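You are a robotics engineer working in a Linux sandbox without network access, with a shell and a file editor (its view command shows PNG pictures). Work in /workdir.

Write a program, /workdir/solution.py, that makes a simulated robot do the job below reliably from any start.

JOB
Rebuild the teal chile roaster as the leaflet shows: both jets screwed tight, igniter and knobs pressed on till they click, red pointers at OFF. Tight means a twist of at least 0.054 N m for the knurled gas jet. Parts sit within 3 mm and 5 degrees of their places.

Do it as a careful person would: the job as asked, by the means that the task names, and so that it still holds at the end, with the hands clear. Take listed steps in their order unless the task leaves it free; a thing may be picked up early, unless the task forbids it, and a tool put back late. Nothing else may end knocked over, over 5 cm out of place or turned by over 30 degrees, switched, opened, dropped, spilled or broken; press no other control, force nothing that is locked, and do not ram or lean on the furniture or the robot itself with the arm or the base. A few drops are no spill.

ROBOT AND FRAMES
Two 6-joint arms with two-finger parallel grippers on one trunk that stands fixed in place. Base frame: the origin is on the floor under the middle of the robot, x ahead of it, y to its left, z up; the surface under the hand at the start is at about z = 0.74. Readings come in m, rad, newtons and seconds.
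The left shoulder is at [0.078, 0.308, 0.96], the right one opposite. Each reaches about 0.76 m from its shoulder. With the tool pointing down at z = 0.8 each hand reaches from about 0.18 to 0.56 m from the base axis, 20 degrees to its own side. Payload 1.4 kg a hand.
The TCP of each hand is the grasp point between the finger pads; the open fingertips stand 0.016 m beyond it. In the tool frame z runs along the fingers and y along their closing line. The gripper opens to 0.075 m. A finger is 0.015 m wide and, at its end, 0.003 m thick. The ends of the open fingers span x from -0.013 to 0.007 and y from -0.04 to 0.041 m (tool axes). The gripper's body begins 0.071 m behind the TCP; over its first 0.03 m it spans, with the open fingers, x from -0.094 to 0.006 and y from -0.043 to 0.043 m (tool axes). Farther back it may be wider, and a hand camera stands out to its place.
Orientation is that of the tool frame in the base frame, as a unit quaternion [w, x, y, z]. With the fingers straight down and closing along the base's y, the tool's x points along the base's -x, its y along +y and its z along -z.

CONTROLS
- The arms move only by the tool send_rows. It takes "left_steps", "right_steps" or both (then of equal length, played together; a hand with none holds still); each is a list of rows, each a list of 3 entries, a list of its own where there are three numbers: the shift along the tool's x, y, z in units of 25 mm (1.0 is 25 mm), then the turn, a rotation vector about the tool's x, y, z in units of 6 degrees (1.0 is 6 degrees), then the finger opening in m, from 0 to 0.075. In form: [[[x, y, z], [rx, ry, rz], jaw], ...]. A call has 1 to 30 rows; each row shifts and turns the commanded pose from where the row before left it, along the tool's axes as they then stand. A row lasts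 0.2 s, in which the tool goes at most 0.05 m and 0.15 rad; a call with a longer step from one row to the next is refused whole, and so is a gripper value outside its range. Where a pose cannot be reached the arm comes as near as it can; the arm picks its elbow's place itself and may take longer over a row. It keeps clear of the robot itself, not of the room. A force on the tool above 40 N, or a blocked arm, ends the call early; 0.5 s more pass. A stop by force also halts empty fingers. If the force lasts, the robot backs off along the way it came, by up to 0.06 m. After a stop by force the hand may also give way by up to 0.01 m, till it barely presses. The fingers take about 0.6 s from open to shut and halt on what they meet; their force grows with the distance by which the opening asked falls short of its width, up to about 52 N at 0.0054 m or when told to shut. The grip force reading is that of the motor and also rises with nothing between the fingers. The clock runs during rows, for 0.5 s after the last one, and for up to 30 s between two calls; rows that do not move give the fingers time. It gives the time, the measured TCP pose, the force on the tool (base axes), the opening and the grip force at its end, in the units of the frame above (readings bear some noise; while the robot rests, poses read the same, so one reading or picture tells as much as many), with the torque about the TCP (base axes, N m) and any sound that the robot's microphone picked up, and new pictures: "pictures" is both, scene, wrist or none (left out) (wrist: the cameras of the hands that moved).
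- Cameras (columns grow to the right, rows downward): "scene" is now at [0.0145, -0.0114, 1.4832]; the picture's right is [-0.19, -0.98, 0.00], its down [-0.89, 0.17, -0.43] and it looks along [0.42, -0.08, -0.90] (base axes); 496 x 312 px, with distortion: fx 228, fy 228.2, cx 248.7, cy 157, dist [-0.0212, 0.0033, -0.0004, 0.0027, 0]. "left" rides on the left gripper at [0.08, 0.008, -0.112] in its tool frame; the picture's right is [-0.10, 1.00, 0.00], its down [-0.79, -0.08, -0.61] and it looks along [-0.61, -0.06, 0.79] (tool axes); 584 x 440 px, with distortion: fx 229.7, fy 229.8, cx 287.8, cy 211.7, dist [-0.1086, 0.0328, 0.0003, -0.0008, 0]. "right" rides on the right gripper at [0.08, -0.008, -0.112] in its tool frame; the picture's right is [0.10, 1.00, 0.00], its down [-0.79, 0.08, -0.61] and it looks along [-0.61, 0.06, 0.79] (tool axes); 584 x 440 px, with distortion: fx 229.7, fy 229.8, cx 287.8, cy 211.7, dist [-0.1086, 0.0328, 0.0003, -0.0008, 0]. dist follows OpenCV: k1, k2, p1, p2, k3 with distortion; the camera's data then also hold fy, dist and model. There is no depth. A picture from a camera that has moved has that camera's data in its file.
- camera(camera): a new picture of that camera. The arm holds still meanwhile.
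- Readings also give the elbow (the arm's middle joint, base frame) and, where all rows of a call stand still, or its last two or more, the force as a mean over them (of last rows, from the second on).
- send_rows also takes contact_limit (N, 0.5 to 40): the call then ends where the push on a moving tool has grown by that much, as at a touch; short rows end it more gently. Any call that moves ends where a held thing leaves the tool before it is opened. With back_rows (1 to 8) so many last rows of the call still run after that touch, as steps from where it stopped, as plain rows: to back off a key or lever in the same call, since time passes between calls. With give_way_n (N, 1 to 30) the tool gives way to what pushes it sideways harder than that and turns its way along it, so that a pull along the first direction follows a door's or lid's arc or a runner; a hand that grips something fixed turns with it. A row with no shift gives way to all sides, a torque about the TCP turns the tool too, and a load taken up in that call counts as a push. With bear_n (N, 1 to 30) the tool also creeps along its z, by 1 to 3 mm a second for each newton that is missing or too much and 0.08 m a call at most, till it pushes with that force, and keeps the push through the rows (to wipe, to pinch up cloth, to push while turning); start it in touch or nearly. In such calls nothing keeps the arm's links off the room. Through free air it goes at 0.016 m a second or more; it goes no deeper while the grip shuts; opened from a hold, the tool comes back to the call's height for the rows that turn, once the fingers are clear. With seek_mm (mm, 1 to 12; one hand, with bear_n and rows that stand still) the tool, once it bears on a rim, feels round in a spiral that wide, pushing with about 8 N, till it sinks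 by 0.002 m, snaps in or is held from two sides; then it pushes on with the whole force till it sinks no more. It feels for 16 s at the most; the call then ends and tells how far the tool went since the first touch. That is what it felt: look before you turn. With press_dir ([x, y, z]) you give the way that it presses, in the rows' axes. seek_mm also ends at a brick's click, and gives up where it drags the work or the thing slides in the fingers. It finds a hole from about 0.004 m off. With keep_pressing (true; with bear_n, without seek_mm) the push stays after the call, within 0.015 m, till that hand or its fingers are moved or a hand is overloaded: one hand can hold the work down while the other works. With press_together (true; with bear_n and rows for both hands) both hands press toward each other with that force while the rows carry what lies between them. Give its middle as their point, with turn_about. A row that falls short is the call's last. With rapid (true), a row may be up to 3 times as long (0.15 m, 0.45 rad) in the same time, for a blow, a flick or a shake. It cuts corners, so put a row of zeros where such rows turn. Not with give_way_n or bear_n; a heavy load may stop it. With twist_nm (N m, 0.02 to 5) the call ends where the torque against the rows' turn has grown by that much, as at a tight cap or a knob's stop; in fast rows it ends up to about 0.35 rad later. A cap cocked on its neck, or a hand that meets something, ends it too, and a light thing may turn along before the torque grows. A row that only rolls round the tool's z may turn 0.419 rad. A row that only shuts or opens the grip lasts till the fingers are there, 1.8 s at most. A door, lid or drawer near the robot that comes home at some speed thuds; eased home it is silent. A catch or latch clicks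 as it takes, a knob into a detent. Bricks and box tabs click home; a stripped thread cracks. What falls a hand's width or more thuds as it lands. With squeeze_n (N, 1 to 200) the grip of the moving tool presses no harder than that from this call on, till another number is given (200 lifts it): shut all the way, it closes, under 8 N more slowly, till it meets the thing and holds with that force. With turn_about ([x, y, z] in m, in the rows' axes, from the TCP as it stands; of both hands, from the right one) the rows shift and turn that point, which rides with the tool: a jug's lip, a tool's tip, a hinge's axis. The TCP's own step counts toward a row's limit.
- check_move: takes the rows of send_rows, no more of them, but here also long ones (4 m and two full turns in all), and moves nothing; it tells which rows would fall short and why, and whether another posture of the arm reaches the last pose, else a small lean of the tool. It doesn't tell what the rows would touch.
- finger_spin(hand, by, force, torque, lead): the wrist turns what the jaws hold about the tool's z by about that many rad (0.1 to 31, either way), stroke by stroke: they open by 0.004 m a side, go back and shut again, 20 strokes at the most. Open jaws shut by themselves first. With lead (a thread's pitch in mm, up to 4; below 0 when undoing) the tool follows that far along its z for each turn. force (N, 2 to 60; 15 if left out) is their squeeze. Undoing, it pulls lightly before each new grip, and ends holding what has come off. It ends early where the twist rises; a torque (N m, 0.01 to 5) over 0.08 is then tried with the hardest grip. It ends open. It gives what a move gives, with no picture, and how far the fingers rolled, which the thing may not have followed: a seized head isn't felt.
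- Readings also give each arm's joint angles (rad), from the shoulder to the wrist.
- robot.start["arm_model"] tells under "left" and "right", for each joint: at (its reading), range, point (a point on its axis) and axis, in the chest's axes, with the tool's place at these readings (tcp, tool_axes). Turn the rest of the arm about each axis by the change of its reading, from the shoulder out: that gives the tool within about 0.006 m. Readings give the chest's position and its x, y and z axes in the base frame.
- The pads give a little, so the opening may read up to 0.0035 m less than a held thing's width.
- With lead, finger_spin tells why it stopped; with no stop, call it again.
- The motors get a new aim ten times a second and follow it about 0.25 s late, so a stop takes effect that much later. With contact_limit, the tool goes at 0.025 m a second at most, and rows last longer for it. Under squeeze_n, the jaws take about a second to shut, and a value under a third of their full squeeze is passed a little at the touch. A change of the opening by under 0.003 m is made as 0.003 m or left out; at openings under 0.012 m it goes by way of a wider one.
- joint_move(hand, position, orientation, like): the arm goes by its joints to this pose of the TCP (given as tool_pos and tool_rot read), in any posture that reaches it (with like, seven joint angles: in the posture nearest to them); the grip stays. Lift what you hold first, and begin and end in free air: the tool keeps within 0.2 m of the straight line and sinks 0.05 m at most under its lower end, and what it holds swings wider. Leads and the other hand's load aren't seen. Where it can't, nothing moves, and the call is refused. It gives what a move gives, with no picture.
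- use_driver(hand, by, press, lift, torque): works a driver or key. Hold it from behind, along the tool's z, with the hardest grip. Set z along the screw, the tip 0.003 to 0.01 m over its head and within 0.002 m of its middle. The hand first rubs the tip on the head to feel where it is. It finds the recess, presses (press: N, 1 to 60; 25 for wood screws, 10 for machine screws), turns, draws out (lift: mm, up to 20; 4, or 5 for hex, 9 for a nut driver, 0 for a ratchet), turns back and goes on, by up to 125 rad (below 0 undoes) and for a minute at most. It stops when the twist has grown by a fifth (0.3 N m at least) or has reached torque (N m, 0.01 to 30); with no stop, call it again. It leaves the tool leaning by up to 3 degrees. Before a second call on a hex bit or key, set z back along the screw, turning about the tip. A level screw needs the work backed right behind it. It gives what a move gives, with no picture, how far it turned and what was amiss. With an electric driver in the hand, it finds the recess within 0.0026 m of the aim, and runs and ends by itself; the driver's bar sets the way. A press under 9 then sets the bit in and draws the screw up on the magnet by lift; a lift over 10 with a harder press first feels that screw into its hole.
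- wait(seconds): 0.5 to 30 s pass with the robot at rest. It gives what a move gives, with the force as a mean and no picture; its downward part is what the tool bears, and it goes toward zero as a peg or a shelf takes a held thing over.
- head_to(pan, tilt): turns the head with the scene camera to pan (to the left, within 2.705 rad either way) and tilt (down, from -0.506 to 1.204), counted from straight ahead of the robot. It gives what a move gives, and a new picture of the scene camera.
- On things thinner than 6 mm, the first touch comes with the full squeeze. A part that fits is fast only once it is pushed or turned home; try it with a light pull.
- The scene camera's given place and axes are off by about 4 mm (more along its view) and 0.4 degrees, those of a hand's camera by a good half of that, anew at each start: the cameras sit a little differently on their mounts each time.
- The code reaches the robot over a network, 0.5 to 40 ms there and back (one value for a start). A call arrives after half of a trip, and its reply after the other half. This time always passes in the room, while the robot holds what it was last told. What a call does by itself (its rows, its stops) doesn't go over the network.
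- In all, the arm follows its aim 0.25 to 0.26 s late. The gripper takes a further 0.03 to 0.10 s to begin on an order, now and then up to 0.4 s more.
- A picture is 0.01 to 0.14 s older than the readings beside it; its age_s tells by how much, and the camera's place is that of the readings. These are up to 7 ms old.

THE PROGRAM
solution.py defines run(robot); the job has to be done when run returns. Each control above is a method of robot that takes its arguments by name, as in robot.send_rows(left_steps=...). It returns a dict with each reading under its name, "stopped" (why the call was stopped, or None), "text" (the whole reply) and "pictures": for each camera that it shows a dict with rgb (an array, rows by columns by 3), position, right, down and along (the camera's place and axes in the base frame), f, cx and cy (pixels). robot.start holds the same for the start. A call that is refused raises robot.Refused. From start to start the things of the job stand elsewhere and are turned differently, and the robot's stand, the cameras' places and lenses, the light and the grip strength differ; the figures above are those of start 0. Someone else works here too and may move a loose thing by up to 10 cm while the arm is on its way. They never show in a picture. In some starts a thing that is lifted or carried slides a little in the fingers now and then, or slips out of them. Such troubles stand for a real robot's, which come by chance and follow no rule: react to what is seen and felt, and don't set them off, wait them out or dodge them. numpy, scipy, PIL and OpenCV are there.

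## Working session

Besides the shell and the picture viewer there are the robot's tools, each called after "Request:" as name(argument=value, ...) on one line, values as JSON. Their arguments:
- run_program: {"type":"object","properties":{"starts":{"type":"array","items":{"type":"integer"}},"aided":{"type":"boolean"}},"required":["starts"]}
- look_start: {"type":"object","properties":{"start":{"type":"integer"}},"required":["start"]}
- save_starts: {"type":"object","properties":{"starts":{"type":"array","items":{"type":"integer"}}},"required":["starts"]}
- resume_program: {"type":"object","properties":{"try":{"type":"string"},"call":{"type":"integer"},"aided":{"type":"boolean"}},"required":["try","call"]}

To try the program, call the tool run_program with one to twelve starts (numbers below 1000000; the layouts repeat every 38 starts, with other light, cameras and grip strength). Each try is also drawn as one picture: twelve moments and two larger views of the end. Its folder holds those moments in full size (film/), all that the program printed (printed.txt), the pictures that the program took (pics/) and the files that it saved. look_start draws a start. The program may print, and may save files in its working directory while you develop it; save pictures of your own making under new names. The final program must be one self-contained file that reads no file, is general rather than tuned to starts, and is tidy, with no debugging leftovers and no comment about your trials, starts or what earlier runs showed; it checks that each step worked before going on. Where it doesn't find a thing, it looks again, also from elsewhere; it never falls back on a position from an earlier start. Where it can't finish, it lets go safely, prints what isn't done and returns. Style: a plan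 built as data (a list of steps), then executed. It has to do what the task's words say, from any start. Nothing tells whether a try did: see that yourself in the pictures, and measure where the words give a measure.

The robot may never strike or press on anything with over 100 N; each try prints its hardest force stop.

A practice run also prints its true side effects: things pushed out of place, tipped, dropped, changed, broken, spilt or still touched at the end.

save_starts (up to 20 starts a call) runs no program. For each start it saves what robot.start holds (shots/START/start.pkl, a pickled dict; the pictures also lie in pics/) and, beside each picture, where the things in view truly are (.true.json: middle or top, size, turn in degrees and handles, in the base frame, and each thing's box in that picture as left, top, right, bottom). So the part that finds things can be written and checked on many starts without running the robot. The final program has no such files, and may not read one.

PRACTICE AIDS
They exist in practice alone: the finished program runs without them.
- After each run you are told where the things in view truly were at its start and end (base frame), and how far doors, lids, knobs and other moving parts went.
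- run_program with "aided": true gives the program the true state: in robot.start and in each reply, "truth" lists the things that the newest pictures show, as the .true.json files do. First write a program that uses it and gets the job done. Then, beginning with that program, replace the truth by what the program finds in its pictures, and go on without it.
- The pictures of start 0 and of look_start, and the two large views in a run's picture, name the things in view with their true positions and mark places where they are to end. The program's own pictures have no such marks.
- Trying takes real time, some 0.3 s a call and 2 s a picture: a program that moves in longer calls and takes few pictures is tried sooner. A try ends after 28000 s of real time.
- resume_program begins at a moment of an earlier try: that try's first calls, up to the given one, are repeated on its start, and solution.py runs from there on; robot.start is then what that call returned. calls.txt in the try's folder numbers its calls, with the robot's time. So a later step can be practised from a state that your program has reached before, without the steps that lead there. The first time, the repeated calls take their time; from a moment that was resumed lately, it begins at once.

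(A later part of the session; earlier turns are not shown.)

```bash
cd /workdir; cat src/05_dev.py src/10_geometry.py src/30_solids.py src/40_vision.py
```

```text
def note(*a, **k):
    pass


import itertools
from contextlib import suppress
from dataclasses import dataclass
from functools import cache, cached_property

import cv2
import numpy as np
from scipy.linalg import block_diag
from scipy.spatial import ConvexHull
from scipy.spatial.transform import Rotation


class Trouble(Exception):
    """A step did not work out."""


class Unseen(Trouble):
    """A thing is out of view."""


class Blocked(Trouble):
    """An arm does not get where it is sent."""


# ---------------------------------------------------------------- geometry
# Lengths are in mm, poses are 4 x 4 matrices, and a twist is a shift and a
# rotation vector in base axes, taken about the pose's own origin.

def frame(p=(0, 0, 0), w=(0, 0, 0)):
    T = np.eye(4)
    T[:3, :3] = cv2.Rodrigues(np.array(w, float))[0]
    T[:3, 3] = p
    return T


def at(x, y, z, yaw=0.0):
    return frame((x, y, z), (0, 0, np.radians(yaw)))


def inv(T):
    return np.linalg.inv(T)


def carry(T, points):
    """Points as one pose, or each of many, carries them."""
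    if T.ndim > 2:
        return points @ T[..., :3, :3].swapaxes(-1, -2) + T[..., None, :3, 3]
    return np.asarray(points, float) @ T[:3, :3].T + T[:3, 3]


def twist(A, B):
    """The twist that takes pose B to pose A."""
    turn = Rotation.from_matrix(A[:3, :3] @ B[:3, :3].T).as_rotvec()
    return np.r_[A[:3, 3] - B[:3, 3], turn]


def nudge(T, d):
    out = frame(w=d[3:]) @ T
    out[..., :3, 3] = T[..., :3, 3] + d[:3]
    return out


def raised(T, height):
    return at(0, 0, height) @ T


def yaw_of(T):
    return np.degrees(np.arctan2(T[1, 0] - T[0, 1], T[0, 0] + T[1, 1]))


def tilt_of(T):
    return np.degrees(np.arccos(np.clip(abs(T[..., 2, 2]), 0, 1)))


def wrap(angle, period=360.0):
    return (angle + period / 2) % period - period / 2


def norm(v):
    return np.linalg.norm(v, axis=-1)


def hand_pose(p, yaw=0.0, lean=0.0):
    """Fingers down at p, turned by yaw, their tips leaning ahead."""
    return at(*p, yaw) @ frame(w=(0, -np.radians(lean), 0)) @ np.diag([-1.0, 1, -1, 1])


# ------------------------------------------------------------------ solids
# A shape is a list of tubes and convex hulls, and a body is a shape and its pose.
# Each solid gives its edges as rows of (point, tangent), points on its surface
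# and in its core, its footprint, and the distance at which rays enter it.

def segment(a, b, step):
    a, b = np.array(a, float), np.array(b, float)
    count = max(1, round(norm(b - a) / step))
    share = (np.arange(count)[:, None] + 0.5) / count
    return np.hstack([a + share * (b - a), np.tile((b - a) / norm(b - a), (count, 1))])


def circle(centre, radius, step):
    count = max(8, round(2 * np.pi * radius / step))
    a = (np.arange(count) + 0.5) * 2 * np.pi / count
    c, s, zero = np.cos(a), np.sin(a), 0 * a
    return np.hstack([centre + radius * np.c_[c, s, zero], np.c_[-s, c, zero]])


def outline(corners, step):
    return np.vstack([segment(a, b, step) for a, b in zip(corners, np.roll(corners, -1, 0))])


def carry_edges(T, edges):
    return np.hstack([carry(T, edges[:, :3]), edges[:, 3:6] @ T[:3, :3].T, edges[:, 6:]])


def shadow(points):
    return points[ConvexHull(points[:, :2]).vertices]


class Tube:
    def __init__(self, colour, outer, z0, z1, inner=0.0, pose=np.eye(4)):
        self.colour, self.outer, self.inner = colour, outer, inner
        self.z0, self.z1, self.pose, self.back = z0, z1, pose, inv(pose)

    def rims(self, step):
        return [circle((0, 0, z), r, step) for r in (self.outer, self.inner) if r
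                for z in (self.z0, self.z1)]

    def points(self, step):
        return carry(self.pose, np.vstack(self.rims(step))[:, :3])

    def core(self):
        radius = (self.outer + self.inner) / 2
        heights = np.interp([0.25, 0.5, 0.75], (0, 1), (self.z0, self.z1))
        return carry(self.pose, np.vstack([circle((0, 0, z), radius, 10) for z in heights])[:, :3])

    def footprint(self, pose):
        """The outline from above, and that of the hole if there is one."""
        rims = [carry(pose @ self.pose, rim[:, :3]) for rim in self.rims(3)]
        return [shadow(np.vstack(rims[:2]))] + rims[3:]

    def edges(self, eye, step):
        eye = carry(self.back, eye)
        edges = self.rims(step)
        if norm(eye[:2]) > self.outer:
            half = np.arccos(self.outer / norm(eye[:2]))
            for a in np.arctan2(eye[1], eye[0]) + np.array([half, -half]):
                x, y = self.outer * np.cos(a), self.outer * np.sin(a)
                edges.append(segment((x, y, self.z0), (x, y, self.z1), step))
        return carry_edges(self.pose, np.vstack(edges))

    def entry(self, eye, rays):
        o, d = carry(self.back, eye), rays @ self.back[:3, :3].T + 1e-9
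        a, b = (d[:, :2] ** 2).sum(1), d[:, :2] @ o[:2]

        def within(radius):
            half = np.sqrt(np.maximum(b * b - a * (o[:2] @ o[:2] - radius ** 2), 0))
            return (-b - half) / a, (-b + half) / a

        t0, t1 = (self.z0 - o[2]) / d[:, 2], (self.z1 - o[2]) / d[:, 2]
        enter, leave = within(self.outer)
        enter = np.maximum(enter, np.minimum(t0, t1))
        leave = np.minimum(leave, np.maximum(t0, t1))
        bore_in, bore_out = within(self.inner)
        enter = np.where((enter > bore_in) & (enter < bore_out), bore_out, enter)
        return np.where((enter < leave) & (enter > 0), enter, np.inf)


class Hull:
    def __init__(self, colour, corners):
        self.colour = colour
        hull = ConvexHull(corners)
        self.planes = np.unique(hull.equations.round(6), axis=0)
        self.creases = [hull.points[np.delete(face, k)]
                        for i, face in enumerate(hull.simplices)
                        for k, j in enumerate(hull.neighbors[i])
                        if i < j and hull.equations[i, :3] @ hull.equations[j, :3] < 0.999]
        self.corners = hull.points[hull.vertices]

    def points(self, step):
        lines = [segment(a, b, step)[:, :3] for a, b in itertools.combinations(self.corners, 2)
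                 if (self.planes @ np.r_[(a + b) / 2, 1]).max() > -0.01]
        points = np.vstack([self.corners, *lines])
        _, kept = np.unique((points / step).round(), axis=0, return_index=True)
        return np.vstack([self.corners, points[kept]])

    def core(self):
        middle = self.corners.mean(0)
        points = self.points(np.ptp(self.corners, axis=0).max() / 4) - middle
        return np.vstack([middle + 0.4 * points[::2], middle + 0.85 * points])

    def footprint(self, pose):
        return [shadow(carry(pose, self.corners))]

    def edges(self, eye, step):
        return np.vstack([segment(a, b, step) for a, b in self.creases])

    def entry(self, eye, rays):
        rate = rays @ self.planes[:, :3].T + 1e-12
        t = -(self.planes[:, :3] @ eye + self.planes[:, 3]) / rate
        enter = np.where(rate < 0, t, -np.inf).max(1)
        leave = np.where(rate > 0, t, np.inf).min(1)
        return np.where((enter < leave) & (enter > 0), enter, np.inf)


def box(colour, xs, ys, zs, pose=np.eye(4)):
    return Hull(colour, carry(pose, list(itertools.product(xs, ys, zs))))


def cone(colour, *rims):
    """A solid between circles around the z axis, each given by its radius and height."""
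    return Hull(colour, np.vstack([circle((0, 0, z), r, r / 2)[:, :3] for r, z in rims]))


ALONG_X = frame(w=(0, np.pi / 2, 0))    # the pose of a tube that lies along x


def points_on(shape, step):
    return np.vstack([solid.points(step) for solid in shape])


def cast(bodies, eye, rays):
    """Distance and colour of what each ray meets first among these bodies."""
    depth, colour = np.full(len(rays), np.inf), np.full(len(rays), NOTHING)
    for shape, pose in bodies:
        origin, local = carry(inv(pose), eye), rays @ pose[:3, :3]
        for solid in shape:
            t = solid.entry(origin, local)
            colour[t < depth] = solid.colour
            depth = np.minimum(depth, t)
    return depth, colour


def paint(image, outlines, value, corner, step=1.0):
    """Fill a footprint in an image whose rows run along x and columns along y."""
    cells = [((points[:, :2] - corner) / step * 16)[:, ::-1].round().astype(np.int32)
             for points in outlines]
    return cv2.fillPoly(image, cells, value, shift=4)


TABLE = 740.0


class Relief:
    """The height of everything known, on a grid of one mm."""

    CORNER, SIZE = np.array([0, -800]), np.array([1000, 1600])

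    def __init__(self, bodies):
        self.maps = {0: np.full(self.SIZE, TABLE, np.float32)}
        layers = [(carry(pose, solid.points(30))[:, 2].max(), solid.footprint(pose))
                  for shape, pose in bodies for solid in shape]
        for top, outlines in sorted(layers, key=lambda layer: layer[0]):
            paint(self.maps[0], outlines, max(TABLE, top), self.CORNER)

    def height(self, points, margin=0):
        """The greatest height within a margin around each point."""
        if margin not in self.maps:
            kernel = cv2.getStructuringElement(cv2.MORPH_ELLIPSE if margin < 10 else cv2.MORPH_RECT,
                                               (2 * margin + 1,) * 2)
            self.maps[margin] = cv2.dilate(self.maps[0], kernel)
        cells = np.clip(points[..., :2] - self.CORNER + 0.5, 0, self.SIZE - 1).astype(int)
        return self.maps[margin][cells[..., 0], cells[..., 1]]

    def clearance(self, poses, points, margin):
        """By how much the points stay above everything, at one pose or at each of many."""
        points = carry(poses, points)
        return (points[..., 2] - self.height(points, margin)).min(-1)


# ------------------------------------------------------------------ vision

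# Colours of solids. Where two meet, the edge is told by the first of them.
RED, BRASS, WHITE, BLACK, METAL, TEAL, WOOD, FINGER, NOTHING = range(9)
TABLE_GREEN = np.array([106, 128, 110], np.float32)


def ramp(x, low, high):
    return np.clip((x - low) / (high - low), 0, 1)


def camera_pose(picture):
    T = frame(1000 * np.array(picture["position"]))
    axes = np.transpose([picture["right"], picture["down"], picture["along"]])
    T[:3, :3] = Rotation.from_matrix(axes).as_matrix()
    return T


class Shot:
    """A picture, its camera's pose, and the known bodies that may hide things in it."""

    def __init__(self, picture, pose, bodies=()):
        self.rgb, self.pose, self.bodies = picture["rgb"], pose, list(bodies)
        self.focal = np.array([picture["f"], picture.get("fy", picture["f"])])
        self.centre = np.array([picture["cx"], picture["cy"]])
        self.dist = np.array(picture.get("dist", np.zeros(5)), float)
        self.bands, self.likeness = colour_maps(self.rgb)
        self.landmarks = []    # those that were made out in it

    @property
    def eye(self):
        return self.pose[:3, 3]

    def project(self, points):
        Y = (np.asarray(points, float) - self.eye) @ self.pose[:3, :3]
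        depth = np.maximum(Y[..., 2], 0.3 * norm(Y))
        x, y = Y[..., 0] / depth, Y[..., 1] / depth
        r2 = x * x + y * y
        k1, k2, p1, p2, k3 = self.dist
        gain = 1 + r2 * (k1 + r2 * (k2 + r2 * k3))
        u = x * gain + 2 * p1 * x * y + p2 * (r2 + 2 * x * x)
        v = y * gain + 2 * p2 * x * y + p1 * (r2 + 2 * y * y)
        return np.stack([u, v], -1) * self.focal + self.centre

    def rays(self, pixels):
        flat = ((np.asarray(pixels, float) - self.centre) / self.focal).reshape(-1, 1, 2)
        flat = cv2.undistortPoints(flat, np.eye(3), self.dist)[:, 0]
        rays = np.c_[flat, np.ones(len(flat))] @ self.pose[:3, :3].T
        return rays / norm(rays)[:, None]

    def inside(self, pixels, border=3):
        size = np.array(self.rgb.shape[1::-1])
        return ((pixels >= border) & (pixels < size - border)).all(-1)

    def sample(self, image, pixels):
        """Values of an image at a two-dimensional array of pixel positions."""
        return np.concatenate([cv2.remap(image, np.float32(pixels[k:k + 30000]), None, cv2.INTER_LINEAR,
                                         borderMode=cv2.BORDER_REPLICATE)
                               for k in range(0, len(pixels), 30000)])

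    def others(self, shape):
        return [body for body in self.bodies if body[0] is not shape]

    def sees(self, points, shape, pose=None, slack=1.0):
        """Which points on a shape lie in the picture, unhidden. Given its pose, it hides some itself."""
        bodies = self.others(shape) + ([] if pose is None else [(shape, pose)])
        rays = points - self.eye
        depth, _ = cast(bodies, self.eye, rays / norm(rays)[:, None])
        return self.inside(self.project(points)) & (depth > norm(rays) - slack)

    @cached_property
    def unhidden(self):
        """An image that is 1 where the hand is out of the way."""
        pixels = np.mgrid[2:self.rgb.shape[1]:4, 2:self.rgb.shape[0]:4].T
        _, colour = cast(self.bodies[:1], self.eye, self.rays(pixels))
        free = cv2.erode(np.float32(colour != FINGER).reshape(pixels.shape[:2]), np.ones((3, 3)))
        return cv2.resize(free, self.rgb.shape[1::-1])

    def blank(self, bodies):
        """Take the colours of known bodies out, so that nothing else is found in them."""
        for shape, pose in bodies:
            for solid in shape:
                rim = cv2.convexHull(np.int32(self.project(carry(pose, solid.points(10))).round()))
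                cv2.fillConvexPoly(self.likeness[solid.colour], rim, 0)
                cv2.polylines(self.likeness[solid.colour], [rim], True, 0, 4)

    def likeness_at(self, colour, points):
        """How like a colour a two-dimensional array of points looks, and which are in view."""
        pixels = self.project(points)
        seen = self.sample(self.unhidden, pixels) * self.inside(pixels)
        return self.sample(self.likeness[colour], pixels) * seen, seen


def colour_maps(rgb):
    """For each colour, a band in which it stands out and each pixel's likeness to it."""
    rgb = cv2.GaussianBlur(rgb.astype(np.float32), (0, 0), 0.7)
    r, g, b = cv2.split(rgb)
    table = rgb[(g > 1.1 * r) & (g < 1.5 * r) & (g > 1.02 * b)]
    r, g, b = cv2.split(rgb * TABLE_GREEN / np.median([*table[::20], *[TABLE_GREEN] * 50], 0))
    level = (r + g + b) / 3 + 12
    red, yellow = (r - g) / level, (r + 0.5 * g - 1.5 * b) / (1.5 * level)
    teal, light, pale = (g + b - 2 * r) / (2 * level), np.log(level / 127), np.log((b + 12) / 122)
    tint = np.hypot(2 * red, yellow)
    bands = {RED: red / 2, BRASS: yellow, WHITE: pale, BLACK: -light, METAL: -tint,
             TEAL: teal, WOOD: red}
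    grey = ramp(red, -0.125, -0.07) * ramp(tint, 0.42, 0.28)
    likeness = {RED: ramp(red, 0.3, 0.6), BRASS: ramp(yellow, 0.52, 0.68),
                WHITE: grey * ramp(tint, 0.33, 0.22) * ramp(light, -0.5, -0.1),
                BLACK: grey * ramp(light, -0.3, -0.6),
                METAL: grey * ramp(light, -0.9, -0.5), TEAL: ramp(teal, 0.35, 0.55),
                WOOD: ramp(red, 0.03, 0.12)}
    return np.dstack([bands[colour] for colour in range(FINGER)]), likeness


def edge_normals(shot, edges):
    """Pixel positions of edge points, and unit vectors toward the edges' left."""
    pixels = shot.project(edges[:, :3])
    along = shot.project(edges[:, :3] + 0.1 * edges[:, 3:6]) - pixels
    along /= norm(along)[:, None] + 1e-12
    return pixels, np.c_[along[:, 1], -along[:, 0]]


def edge_profiles(shot, image, pixels, normals, reach):
    """The image across each edge point, in half pixels, smoothed along the edge."""
    steps = np.arange(-reach - 2, reach + 2.01, 0.5)
    across = pixels[:, None] + steps[:, None] * normals[:, None]
    along = 0.8 * np.c_[-normals[:, 1], normals[:, 0]][:, None]
    return sum(shot.sample(image, across + k * along) for k in (-1, 0, 1)) / 3


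def best_peaks(response, reach):
    """Offset in pixels and weight of the best peak near the middle of each row."""
    steps = 0.5 * (np.arange(response.shape[1]) - (response.shape[1] - 1) / 2)
    middle = response[:, 1:-1]
    peaks = (middle >= response[:, :-2]) & (middle > response[:, 2:])
    merit = np.where(peaks, middle * np.exp(-(steps[1:-1] / reach) ** 2), 0)
    rows, best = np.arange(len(response)), merit.argmax(1) + 1
    before, peak, after = (response[rows, best + k] for k in (-1, 0, 1))
    found = merit.max(1) > 0
    offset = steps[best] + 0.25 * (before - after) / np.minimum(before - 2 * peak + after, -1e-9)
    return np.where(found, offset, 0), np.where(found, ramp(peak, 0, 0.15) ** 2, 0)


@dataclass
class Fit:
    pose: np.ndarray
    score: float           # the share of the model's edges that were found in place
    count: int             # how many of its edge points were in view
    information: np.ndarray


def fit_edges(shot, model, guess, spread, reaches, start=None):
    """Move a model from a guess, or from another start, until its edges lie on the picture's.

    spread is the covariance of the guess, and reaches are the distances in
    pixels over which edges are looked for, round by round. Blur may swell or
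    shrink the whole outline a little, which is fitted along with the pose."""
    pose, prior = guess if start is None else start, block_diag(inv(spread), model.swell ** -2)
    for reach in reaches:
        try:
            points, pixels, normals, offset, weight = model.measure(shot, pose, reach)
        except Unseen:
            return Fit(guess, 0.0, 0, 0 * spread)
        shifts = np.stack([((shot.project(points + 0.1 * e) - pixels) * normals).sum(1) / 0.1
                           for e in np.eye(3)], 1)
        J = np.c_[shifts, np.cross(points - pose[:3, 3], shifts), np.ones(len(points))]
        step, pull = np.zeros(7), prior @ np.r_[twist(pose, guess), 0]
        for k in range(6):
            scale = max(0.6, 0.6 * reach * 0.7 ** k)
            robust = weight / (1 + ((offset - J @ step) / scale) ** 2) ** 2
            information = J.T @ (J * robust[:, None])
            step = np.linalg.solve(information + prior, J.T @ (robust * offset) - pull)
        pose = nudge(pose, step[:6])
    score = weight[abs(offset - J @ step) < 1].sum() / max(20, len(weight))
    information -= np.outer(information[6], information[6]) / (information + prior)[6, 6]
    return Fit(pose, score, len(weight), information[:6, :6])


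def spread(shift, height, tilt, turn):
    """Covariance of a pose from its deviations in mm and degrees."""
    return np.diag(np.r_[shift, shift, height, np.radians([tilt, tilt, turn])] ** 2)


def grid(centre, reach, step):
    """Points at height zero, in rows along x and columns along y."""
    xs, ys = (np.arange(-r, r + 1e-6, s) for r, s in np.broadcast(np.broadcast_to(reach, 2), step))
    return np.dstack(np.meshgrid(centre[0] + xs, centre[1] + ys, 0.0, indexing="ij"))


def best_apart(places, scores, apart, count):
    """Indices of the best scores whose places lie apart from each other."""
    scores, chosen = scores.copy(), []
    while len(chosen) < count and scores.max(initial=-np.inf) > -np.inf:
        chosen.append(scores.argmax())
        scores[norm(places - places[chosen[-1]]) < apart] = -np.inf
    return chosen
```

```bash
cd /workdir; cat src/50_roaster.py src/51_hand.py src/52_models.py src/54_parts.py
```

```text
# ------------------------------------------------------------- the roaster
# Its frame: origin in the middle of the burner on the top face, x toward the
# back, y to the left of someone who stands at the knobs.

STUDS = [(0.0, 22.3), (0.0, -22.3)]
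SOCKET = (-75.1, 0.0)
STEMS = [(-139.8, 56.0), (-139.8, -56.0)]
SLOT_ANGLES = (45, 135, 225, 315)


class Roaster:
    name, level, swell = "roaster", 800.0, 0.001
    body = [box(TEAL, (-175, 110), (-125, 125), (-54, -1)),
            box(METAL, (-99, 104), (-118, 118), (-2, -0.7))]
    fittings = ([Tube(METAL, 45, 0, 6.6, 40.2), Tube(METAL, 9.4, 0, 8.7, pose=at(*SOCKET, 0))]
                + [Tube(BRASS, 5.5, 110, 130, pose=at(0, -70, -29) @ ALONG_X)]
                + [Tube(BRASS, 3, 0, 9, pose=at(*p, 0)) for p in STUDS]
                + [Tube(BRASS, 3, 0, 17, pose=at(*p, 0)) for p in STEMS]
                + [box(METAL, (86, 117), (-7.5, 7.5), (0, 16.3), at(0, 0, 0, a))
                   for a in SLOT_ANGLES])
    shape = body + fittings

    def __init__(self):
        """Rows of point, tangent, band, order (1 a step, 2 a line) and sign."""
        def oblong(x0, x1, half, z, step):
            return outline(np.array([(x0, -half, z), (x1, -half, z),
                                     (x1, half, z), (x0, half, z)]), step)

        plain, dark, paint = (BLACK, 1, 0), (BLACK, 1, 1), (BLACK, 2, -1)
        marks = [(oblong(-99.2, 104.3, 118.1, -0.7, 6), (TEAL, 1, -1)),
                 (circle((0, 0, 6.6), 45.1, 6), plain), (circle((0, 0, 6.6), 40.2, 5), plain),
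                 (circle((*SOCKET, 8.7), 2.8, 2), dark), (circle((*SOCKET, 8.7), 9.4, 4), plain)]
        marks += [(carry_edges(at(0, 0, 0, a), oblong(89.6, 113.7, 3.75, 16.3, 3)), dark)
                  for a in SLOT_ANGLES]
        strokes = [(-2.1, 37.6, 7.1, 37.6), (-2.1, 31, 7.1, 31), (-2.1, 26, 7.1, 26),
                   (2.5, 35.8, 2.5, 32.8), (-0.6, -25.5, 5.2, -25.5), (-0.6, -26.5, -0.6, -30.5),
                   (27.9, 0.6, 34.3, 0.6), (34.3, -0.4, 34.3, -3.9),
                   (27.9, -6.4, 34.3, -6.4), (34.3, -7.4, 34.3, -10.9)]
        lettering = np.vstack([segment((a, b, 0), (c, d, 0), 2.5) for a, b, c, d in strokes]
                              + [circle((2.3, -35, 0), 2.9, 3), circle((31.1, 7.1, 0), 3.2, 3)])
        for stem in STEMS:
            marks += [(circle((*stem, 0.3), 6.9, 3), (BRASS, 1, 1)),
                      (carry_edges(at(*stem, 0), lettering), paint)]
        self.edges = np.vstack([np.c_[rows, np.tile(kind, (len(rows), 1))] for rows, kind in marks])

    def measure(self, shot, pose, reach):
        edges = carry_edges(pose, self.edges)
        edges = edges[shot.sees(edges[:, :3], self.shape, pose, slack=3)]
        if len(edges) < 10:
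            raise Unseen("the roaster is out of view")
        pixels, normals = edge_normals(shot, edges)
        band, order, sign = edges[:, 6].astype(int), edges[:, 7:8], edges[:, 8:9]
        profile = edge_profiles(shot, shot.bands, pixels, normals, reach)
        profile = profile[np.arange(len(edges)), :, band]
        response = np.where(order == 1, profile[:, 5:-1] - profile[:, 1:-5],
                            profile[:, 3:-3] - (profile[:, 6:] + profile[:, :-6]) / 2)
        response = np.where(sign == 0, abs(response), response * sign)
        return edges[:, :3], pixels, normals, *best_peaks(response, reach)

    def candidates(self, shot, guess, reach, step, turns, count):
        """The poses around a guess at which the teal in the picture fits best."""
        offsets, poses, scores = grid((0, 0), reach, step).reshape(-1, 3), [], []
        for turn in turns:
            pose = guess @ at(0, 0, 0, turn)
            points = carry(pose, grid((-32, 0), (216, 180), 12).reshape(-1, 3))
            points = points[shot.sees(points, self.shape, pose, slack=40)]
            if len(points) == 0:
                raise Unseen("the roaster is out of view")
            rays = (points - shot.eye) / norm(points - shot.eye)[:, None]
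            depth, colour = cast([(self.body, pose)], shot.eye, rays)
            points[colour != NOTHING] = (shot.eye + rays * depth[:, None])[colour != NOTHING]
            teal, _ = shot.likeness_at(TEAL, points + offsets[:, None])
            scores.append(teal @ np.where(colour == TEAL, 1.0, -0.7) / max(1, (colour == TEAL).sum()))
            poses += [frame(offset) @ pose for offset in offsets]
        scores, poses = np.concatenate(scores), np.array(poses)
        return poses[best_apart(poses[:, :3, 3], scores, 2 * step, count)]


ROASTER = Roaster()


# ------------------------------------------------------------- the gripper

FINGER_FACES = ([(6.5, 16), (-3, 15.5), (-12, 7), (-18, 0), (-34, -20), (6.5, -20)],    # x, z
                [(6.5, -20), (-34, -20), (-60, -40), (-100, -57), (-100, -66), (7, -66)])
HAND_BODY = [box(FINGER, (-100, 7), (-45, 45), (-101, -66)),
             box(FINGER, (-76, -12), (-32, 32), (-200, -101))]
CAMERA_BODY = [box(FINGER, (62, 93), (-26, 26), (-138, -100))]
HAND_CORNERS = np.array([(x, sign * y, z) for sign in (1, -1) for x, y, z in (
    (5, 22, 16), (-12, 25, 7), (-34, 31, -20), (6, 31, -20), (-60, 36, -40), (-100, 45, -57),
    (7, 45, -66), (-100, 45, -101), (93, 26, -100), (93, 26, -138))])
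PADS = at(1.5, 0, 12.5)    # where the fingertips hold small things


def finger_part(face, opening):
    corners = np.array([(x, opening / 2 + y, z) for x, z in face
                        for y in (0, np.interp(-z, (-16, 20, 66), (2.5, 11, 24)))])
    return [Hull(FINGER, corners * (1, sign, 1)) for sign in (1, -1)]


@cache
def hand_shape(opening):
    """The gripper in the tool frame, without its camera."""
    return [solid for face in FINGER_FACES for solid in finger_part(face, opening)] + HAND_BODY


@cache
def hand_points(opening):
    """Points on the two fingertips, and on the rest of the hand."""
    shape = hand_shape(opening)
    return points_on(shape[:2], 5), np.vstack([points_on(shape[2:4], 8), points_on(shape[4:] + CAMERA_BODY, 16)])


def drawn_back(T, height):
    """A hand's pose, or each of many, raised in the plane of its finger pads."""
    way = (0, 0, 1) - T[..., 2:3, 1] * T[..., :3, 1]
    out = T.copy()
    out[..., :3, 3] += height * way / np.maximum(way[..., 2:], 0.3)
    return out


def pivoted(held, angle, axis=(0, 1, 0)):
    """The pose of a part in the tool frame, after it has turned between the pads."""
    return PADS @ frame(w=np.radians(angle) * np.array(axis)) @ inv(PADS) @ held


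def pinch(point, yaw, lean=0.0):
    """The hand pose whose fingertips straddle an upright line and just reach down to a point."""
    rise = 3.5 * np.cos(np.radians(lean)) + 5 * abs(np.sin(np.radians(lean)))
    return hand_pose(np.add(point, (0, 0, rise)), yaw, lean) @ inv(PADS)


class Fingers:
    """The outline of both fingers as their own camera sees it."""

    RIM = np.array([(-34, 0, -25), (-25.1, 0, -12), (-17.8, 0, 0), (-11.6, 0, 7), (-7.2, 0, 12),
                    (-2.9, 0, 15), (4.2, 0.9, 16), (6.2, 2.2, 16), (5, 3.7, 14), (5, 4.8, 8),
                    (5, 6.2, 0), (5, 8.6, -12), (5, 12.2, -20), (5, 16.3, -30), (5, 20.6, -40)])

    swell = 0.001

    def __init__(self, opening):
        rims = [(self.RIM + (0, opening / 2, 0)) * (1, sign, 1) for sign in (1, -1)]
        self.edges = np.vstack([segment(a, b, 2.5) for rim in rims for a, b in zip(rim, rim[1:])])

    def measure(self, shot, pose, reach):
        edges = carry_edges(pose, self.edges)
        pixels, normals = edge_normals(shot, edges)
        profile = edge_profiles(shot, np.exp(-shot.bands[..., BLACK] / 2), pixels, normals, reach)
        response = 2 * abs(profile[:, 5:-1] - profile[:, 1:-5]) / profile.mean(1, keepdims=True)
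        return edges[:, :3], pixels, normals, *best_peaks(response, reach)


# ------------------------------------------------- finding things in pictures

def halo(solid, attitude=np.eye(4)):
    """Points around a solid, where its colour should have ended."""
    points = carry(attitude, solid.points(5))
    low, size = points.min(0), np.ptp(points, axis=0)
    rim = outline(shadow(points) * (1, 1, 0), size.max() / 6)
    margin = 3 + 0.3 * size[2] + 0.05 * size[:2].min()
    return rim[:, :3] + margin * np.cross(rim[:, 3:], (0, 0, 1)) + (0, 0, low[2] + size[2] / 2)


class Model:
    """A shape to look for. Its first solid is the one that tells most."""

    swell = 0.5    # pixels

    def __init__(self, name, shape):
        self.name, self.shape = name, shape
        self.cores = {}
        for colour in dict.fromkeys(solid.colour for solid in shape):
            points = np.vstack([solid.core() for solid in shape if solid.colour == colour])
            self.cores[colour] = np.random.default_rng(0).permutation(points)[:60]

    def measure(self, shot, pose, reach):
        """Points on the outline, and how far and how clearly the picture shows it beside them."""
        eye, own, others = carry(inv(pose), shot.eye), [(self.shape, pose)], shot.others(self.shape)
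        step = 2.5 * norm(eye) / shot.focal[0]
        edges = carry_edges(pose, np.vstack([solid.edges(eye, step) for solid in self.shape]))
        edges = edges[shot.sees(edges[:, :3], self.shape, pose, slack=0.2)]
        if len(edges) < 6:
            raise Unseen(f"the {self.name} is out of view")
        pixels, normals = edge_normals(shot, edges)
        left, right = (cast(own, shot.eye, shot.rays(pixels + k * normals))[1] for k in (1, -1))
        outward, inside = normals * np.where(left < right, -1, 1)[:, None], np.minimum(left, right)
        behind = cast(own + others, shot.eye, shot.rays(pixels + 2 * outward))[1]
        keep = (left != right) & ~((inside == BLACK) & np.isin(behind, (BLACK, FINGER)))
        if keep.sum() < 6:
            raise Unseen(f"the {self.name} is hidden")
        edges, pixels, outward, inside, behind = (a[keep] for a in (edges, pixels, outward, inside, behind))
        profile = edge_profiles(shot, shot.bands, pixels, outward, reach)
        rise = profile[:, 5:-1] - profile[:, 1:-5]
        response = np.where(behind < inside, 1, -1)[:, None] * rise[np.arange(len(edges)), :,
                                                                     np.minimum(inside, behind)]
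        return edges[:, :3], pixels, outward, *best_peaks(response + 0.3 * abs(rise[..., BLACK]), reach)

    def likeness(self, shot, attitude, places=np.zeros((1, 3))):
        """How well the colours in a picture suit this attitude at each of many places."""
        def share(colour, points):
            like, seen = shot.likeness_at(colour, places[:, None] + points)
            return like.sum(1) / np.maximum(seen.sum(1), 0.6 * len(points))

        first, *others = (share(colour, carry(attitude, points))
                          for colour, points in self.cores.items())
        return first + 0.3 * sum(others) - share(self.shape[0].colour, halo(self.shape[0], attitude))

    def guesses(self, shot, attitudes, places, count):
        """The likeliest poses among these attitudes at these places."""
        colour, poses, scores = self.shape[0].colour, [], []
        for attitude in attitudes:
            probes = places[:, None] + carry(attitude, self.cores[colour][:8])
            likely = places[shot.likeness_at(colour, probes)[0].mean(1) > 0.25]
            if len(likely):
                scores.append(self.likeness(shot, attitude, likely))
                poses.append(attitude + np.pad(likely[..., None], ((0, 0), (0, 1), (3, 0))))
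        if not poses:
            return []
        scores, poses = np.concatenate(scores), np.concatenate(poses)
        apart = 4 + 0.15 * np.ptp(self.cores[colour], axis=0).max()
        return [poses[k] for k in best_apart(poses[:, :3, 3], scores, apart, count) if scores[k] > 0.4]


class Landmark(Model):
    """A wooden thing that lies on the table and helps to calibrate the arms."""

    level = TABLE

    def candidates(self, shot, guess, reach, step, turns, count):
        places = grid(guess[:2, 3], reach, step).reshape(-1, 3) + (0, 0, TABLE)
        return self.guesses(shot, [at(0, 0, 0, yaw_of(guess) + a) for a in turns], places, count)


BOARD_TOP = 6.0
BOARD = Landmark("board", [box(WOOD, (-150, 150), (-137.5, 137.5), (0, BOARD_TOP))])
STAND = Landmark("stand", [box(WOOD, (-42.5, 42.5), (-135, 135), (0, 22))])
# Other people's things lie to the left of the board: low ones first, then tall ones.
KEEP_OUT = [box(WOOD, (-190, 250), (141, 400), (0, 45)), box(WOOD, (-190, 250), (177, 400), (0, 195))]


# --------------------------------------------------------------- the parts
# A part's frame has its origin under its middle, as it sits on the roaster.

ROUND = 15    # a round part is taken to look the same after every turn of so many degrees
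LEANS = range(-20, 56, 5)
CLEAR = {BLACK: 0.3, RED: 0.1, WOOD: 0.22}    # the contrast at which a mark is taken to be seen


@dataclass(eq=False)
class Grip:
    poses: np.ndarray    # of the hand, in the part's frame
    width: float
    opening: int
    squeeze: int = 200
    risk: float = 0.0    # what it costs on top, if the hold is poor

    def fits(self, width):
        return abs(width - self.width) < 3.5


def pinches(point, yaws=(0,), leans=LEANS):
    return np.array([pinch(point, yaw, lean) for yaw in yaws for lean in leans])


def table_pinches(rest, places, yaws, leans, gap=1.7):
    """Grasps on a part that lies so, with the fingertips just off the table."""
    return inv(rest) @ np.vstack([pinches((x, y, gap), yaws, leans) for x, y in places])


def plate(corners):
    """A black piece that stands in the x-z plane."""
    return Hull(BLACK, [(x, y, z) for x, z in corners for y in (-3.65, 3.65)])


def lying(radius, middle):
    return at(-middle, 0, radius) @ ALONG_X


def headings(rest, period, step):
    """The distinct attitudes of a part that rests so and, upright, has this symmetry."""
    return [at(0, 0, 0, yaw) @ rest for yaw in range(0, period if abs(rest[2, 2]) > 0.9 else 360, step)]


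@dataclass(eq=False)
class Kind(Model):
    name: str
    shape: list
    grips: list
    lift: float                 # so far above its seat, it is clear of it
    count: int = 1
    weight: float = 0.0         # N
    symmetry: int = ROUND
    marks: int = 0              # so many of its last solids tell how it is turned
    play: float = 2.0           # so far off its seat, it still goes in
    rim: float = 5.0            # so far above its seat it rests if it does not
    steady: bool = False        # whether it stays put if it is let go up there
    aside: float = 0.0          # so far beside its seat, it stands out against what is behind it
    enough: float = 1.2         # how much outline and colour together prove it to be there
    rests: tuple = (np.eye(4),)    # the ways in which it lies on flat ground
    homes: tuple = ()           # its places in the stand
    spare_turns: tuple = ()     # turns at which a seat can hold it between two grasps

    def __post_init__(self):
        super().__init__(self.name, self.shape)
        self.turns = np.array([at(0, 0, 0, yaw) for yaw in range(0, 360, self.symmetry)])
        self.surface = points_on(self.shape, 6)
        self.radius = int(norm(self.surface[:, :2]).max())
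        self.lean = 2.5 + 150 / norm(self.surface).max()    # so aslant it may seem on its seat

    def best_turn(self, shot, pose):
        """The pose turned about the part's own axis to where its marks stand out, and whether they do."""
        poses = pose @ np.array([at(0, 0, 0, yaw) for yaw in np.arange(-0.5, 0.5, 1 / 180) * self.symmetry])
        contrast = np.zeros(len(poses))
        for mark in self.shape[len(self.shape) - self.marks:]:
            inside, around = (shot.sample(shot.bands, shot.project(carry(poses, points)))[..., mark.colour]
                              for points in (mark.core(), halo(mark)))
            contrast += np.maximum(0, inside.mean(1) - np.percentile(around, 80, axis=1)) / CLEAR[mark.colour]
        return (poses[contrast.argmax()], True) if contrast.max() > 1 else (pose, not self.marks)

    def rest_like(self, pose):
        """The way of lying that this pose comes close to, if any."""
        return next((rest for rest in self.rests if rest[2, :3] @ pose[2, :3] > 0.87), None)

    def in_view(self, shot, pose, pixels=0):
        """Whether a picture shows most of the part, and at least so large."""
        points = carry(pose, self.surface)
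        return (norm(pose[:3, 3] - shot.eye) < 420 and np.ptp(shot.project(points), axis=0).max() > pixels
                and shot.sees(points, self.shape).mean() > 0.62)


@dataclass(eq=False)
class Part:
    kind: Kind
    pose: np.ndarray
    doubtful: bool = False    # whether it may lie in another way than one picture suggested


UPRIGHT, ROLLED, FALLEN = np.eye(4), lying(7.3, 6), lying(6, 19)
FLAT = [at(0, 38 * sign, 3.65) @ frame(w=(sign * np.pi / 2, 0, 0)) for sign in (1, -1)]
JET = Kind(
    "gas jet", [Tube(BRASS, 7.6, 0, 11.8), cone(BRASS, (7.4, 11.8), (2, 15.4)), Tube(BLACK, 3, -0.1, 0)],
    [Grip(pinches((0, 0, 3.5)), 13.7, 25, 25),
     Grip(table_pinches(ROLLED, [(0, 0)], (0, 180), range(-30, 56, 5), 3.5), 13.7, 25, 25, risk=20)],
    lift=9, count=2, play=1.5, enough=1.1, rests=[UPRIGHT, ROLLED],
    homes=[at(x, 110, 22) for x in (-23, 23)])
IGNITER = Kind(
    "igniter", [Tube(WHITE, 6.3, 10, 29), Tube(WHITE, 2.9, 29, 31.5), Tube(BRASS, 2.7, 0, 10)],
    [Grip(table_pinches(FALLEN, [(-3, y) for y in (-2, 0, 2)], (75, 90, 105, 255, 270, 285), (0, 20, 40)),
          31.5, 42, 25),
     Grip(table_pinches(FALLEN, [(x, 0) for x in (-5, 0, 6)], (0, 180), range(-30, 56, 5)), 10.6, 19, 40),
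     Grip(pinches((0, 0, 14), leans=range(-45, 56, 5)), 10.6, 26, 40)],
    lift=12, play=1.5, rim=7, aside=24, rests=[UPRIGHT, FALLEN], homes=[at(0, 60, 13)])
BURNER = Kind(
    "burner body", [Tube(METAL, 56.6, 18, 24), Tube(METAL, 49.9, 0, 18), Tube(METAL, 35, 24, 28, 31),
                    Tube(METAL, 14.5, 24, 37), Tube(METAL, 9.5, 37, 43),
                    *(Tube(BLACK, 3.1, 24, 24.3, pose=at(0, y, 0)) for y in (22, -22))],
    [Grip(pinches((0, 0, 26), range(0, 180, 10)), 28.6, 44),
     Grip(pinches((0, 0, 38.5), range(0, 180, 10), range(60, 80, 4)), 18.5, 36)],
    lift=20, weight=2.3, symmetry=180, marks=2, steady=True)
LARGE_RING = Kind(
    "large flame ring", [Tube(BRASS, 56.6, -0.5, 13.5, 37.2)],
    [Grip(pinches((0, 46.6, 5.5), (0, 180)), 19.2, 34)], lift=10, weight=4.0, steady=True)
LARGE_COVER = Kind(
    "large flame cover", [Tube(BLACK, 60, 7.6, 9.8, 30), Tube(BLACK, 35, 0, 7.6, 32)],
    [Grip(pinches((0, 45, 3), (0, 180)), 30.2, 44)], lift=10, weight=2.5, steady=True)
SMALL_RING = Kind(
    "small flame ring", [Tube(BRASS, 19.1, 0.4, 15.1, 12.3)],
    [Grip(pinches((0, 0, 4)), 35.8, 46)], lift=12, weight=0.8, rim=6, steady=True)
SMALL_COVER = Kind(
    "small flame cover", [Tube(BLACK, 22, 8, 12.6), Tube(BLACK, 9.5, 0, 8)],
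    [Grip(pinches((0, 0, 3)), 42.6, 56)], lift=11, weight=0.8, rim=6, steady=True, aside=85)
SUPPORT = Kind(
    "pan support", [plate([(-11.5, 0), (11.5, 0), (11.5, 69.5), (-11.5, 69.5)]),
                    plate([(11.5, 48), (20.5, 58), (20.5, 69.5), (11.5, 69.5)]),
                    plate([(20.5, 58), (50, 64), (50, 69.5), (20.5, 69.5)]),
                    plate([(-11.5, 69.5), (-4, 69.5), (-4, 77), (-11.5, 77)])],
    [Grip(pinches((0, 0, 24), leans=range(-30, 46, 5)), 7.6, 24),
     Grip(np.vstack([table_pinches(rest, [(0, 0)], (90, 270), range(-30, 56, 5)) for rest in FLAT]),
          23, 36, risk=20)],
    lift=20, count=4, weight=0.6, symmetry=360, play=1.8, rim=16, rests=FLAT,
    homes=[at(0, y, 6) for y in (11, -29, -69, -109)], spare_turns=(0, 180))
KNOB = Kind(
    "gas knob", [Tube(WHITE, 19.8, 0, 13.5), box(WHITE, (-17.7, 17.7), (-5.5, 5.5), (13.5, 27.5)),
                 box(RED, (2.5, 15.5), (-1.5, 1.5), (27.5, 27.8))],
    [Grip(pinches((0, 0, 4), range(0, 360, 15)), 38.6, 54), Grip(pinches((0, 0, 16), (0, 180)), 10.9, 28)],
    lift=18, count=2, weight=0.3, symmetry=360, marks=1, rim=14)
HANDLE_PLACE = at(141.3, 0, 26.2)
HANDLE = Model("handle", [Tube(WOOD, 9.7, -28, 28, pose=ALONG_X), Tube(WOOD, 7, -30.7, 30.7, pose=ALONG_X)])
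SCREEN = Kind(
    "roasting screen", [Tube(METAL, 101.6, 2.5, 4.1, 93.5), Tube(METAL, 99, 0.8, 6, 96.6),
                        Tube(WOOD, 9.7, -29, 29, pose=HANDLE_PLACE @ ALONG_X)],
    # Its handle is pinched from end to end, so that it cannot swing down between the pads.
    [Grip(np.array([HANDLE_PLACE @ hand_pose((0, 0, 0), yaw, lean) @ at(-10.5, 0, -5)
                    for yaw in (90, 270) for lean in range(-10, 56, 5)]), 61.4, 75)],
    lift=9, weight=2.3, symmetry=360, marks=1, enough=1.42, spare_turns=(90, 180, 270))
KINDS = (SCREEN, LARGE_COVER, LARGE_RING, BURNER, SUPPORT, SMALL_COVER, KNOB, SMALL_RING, IGNITER, JET)
```

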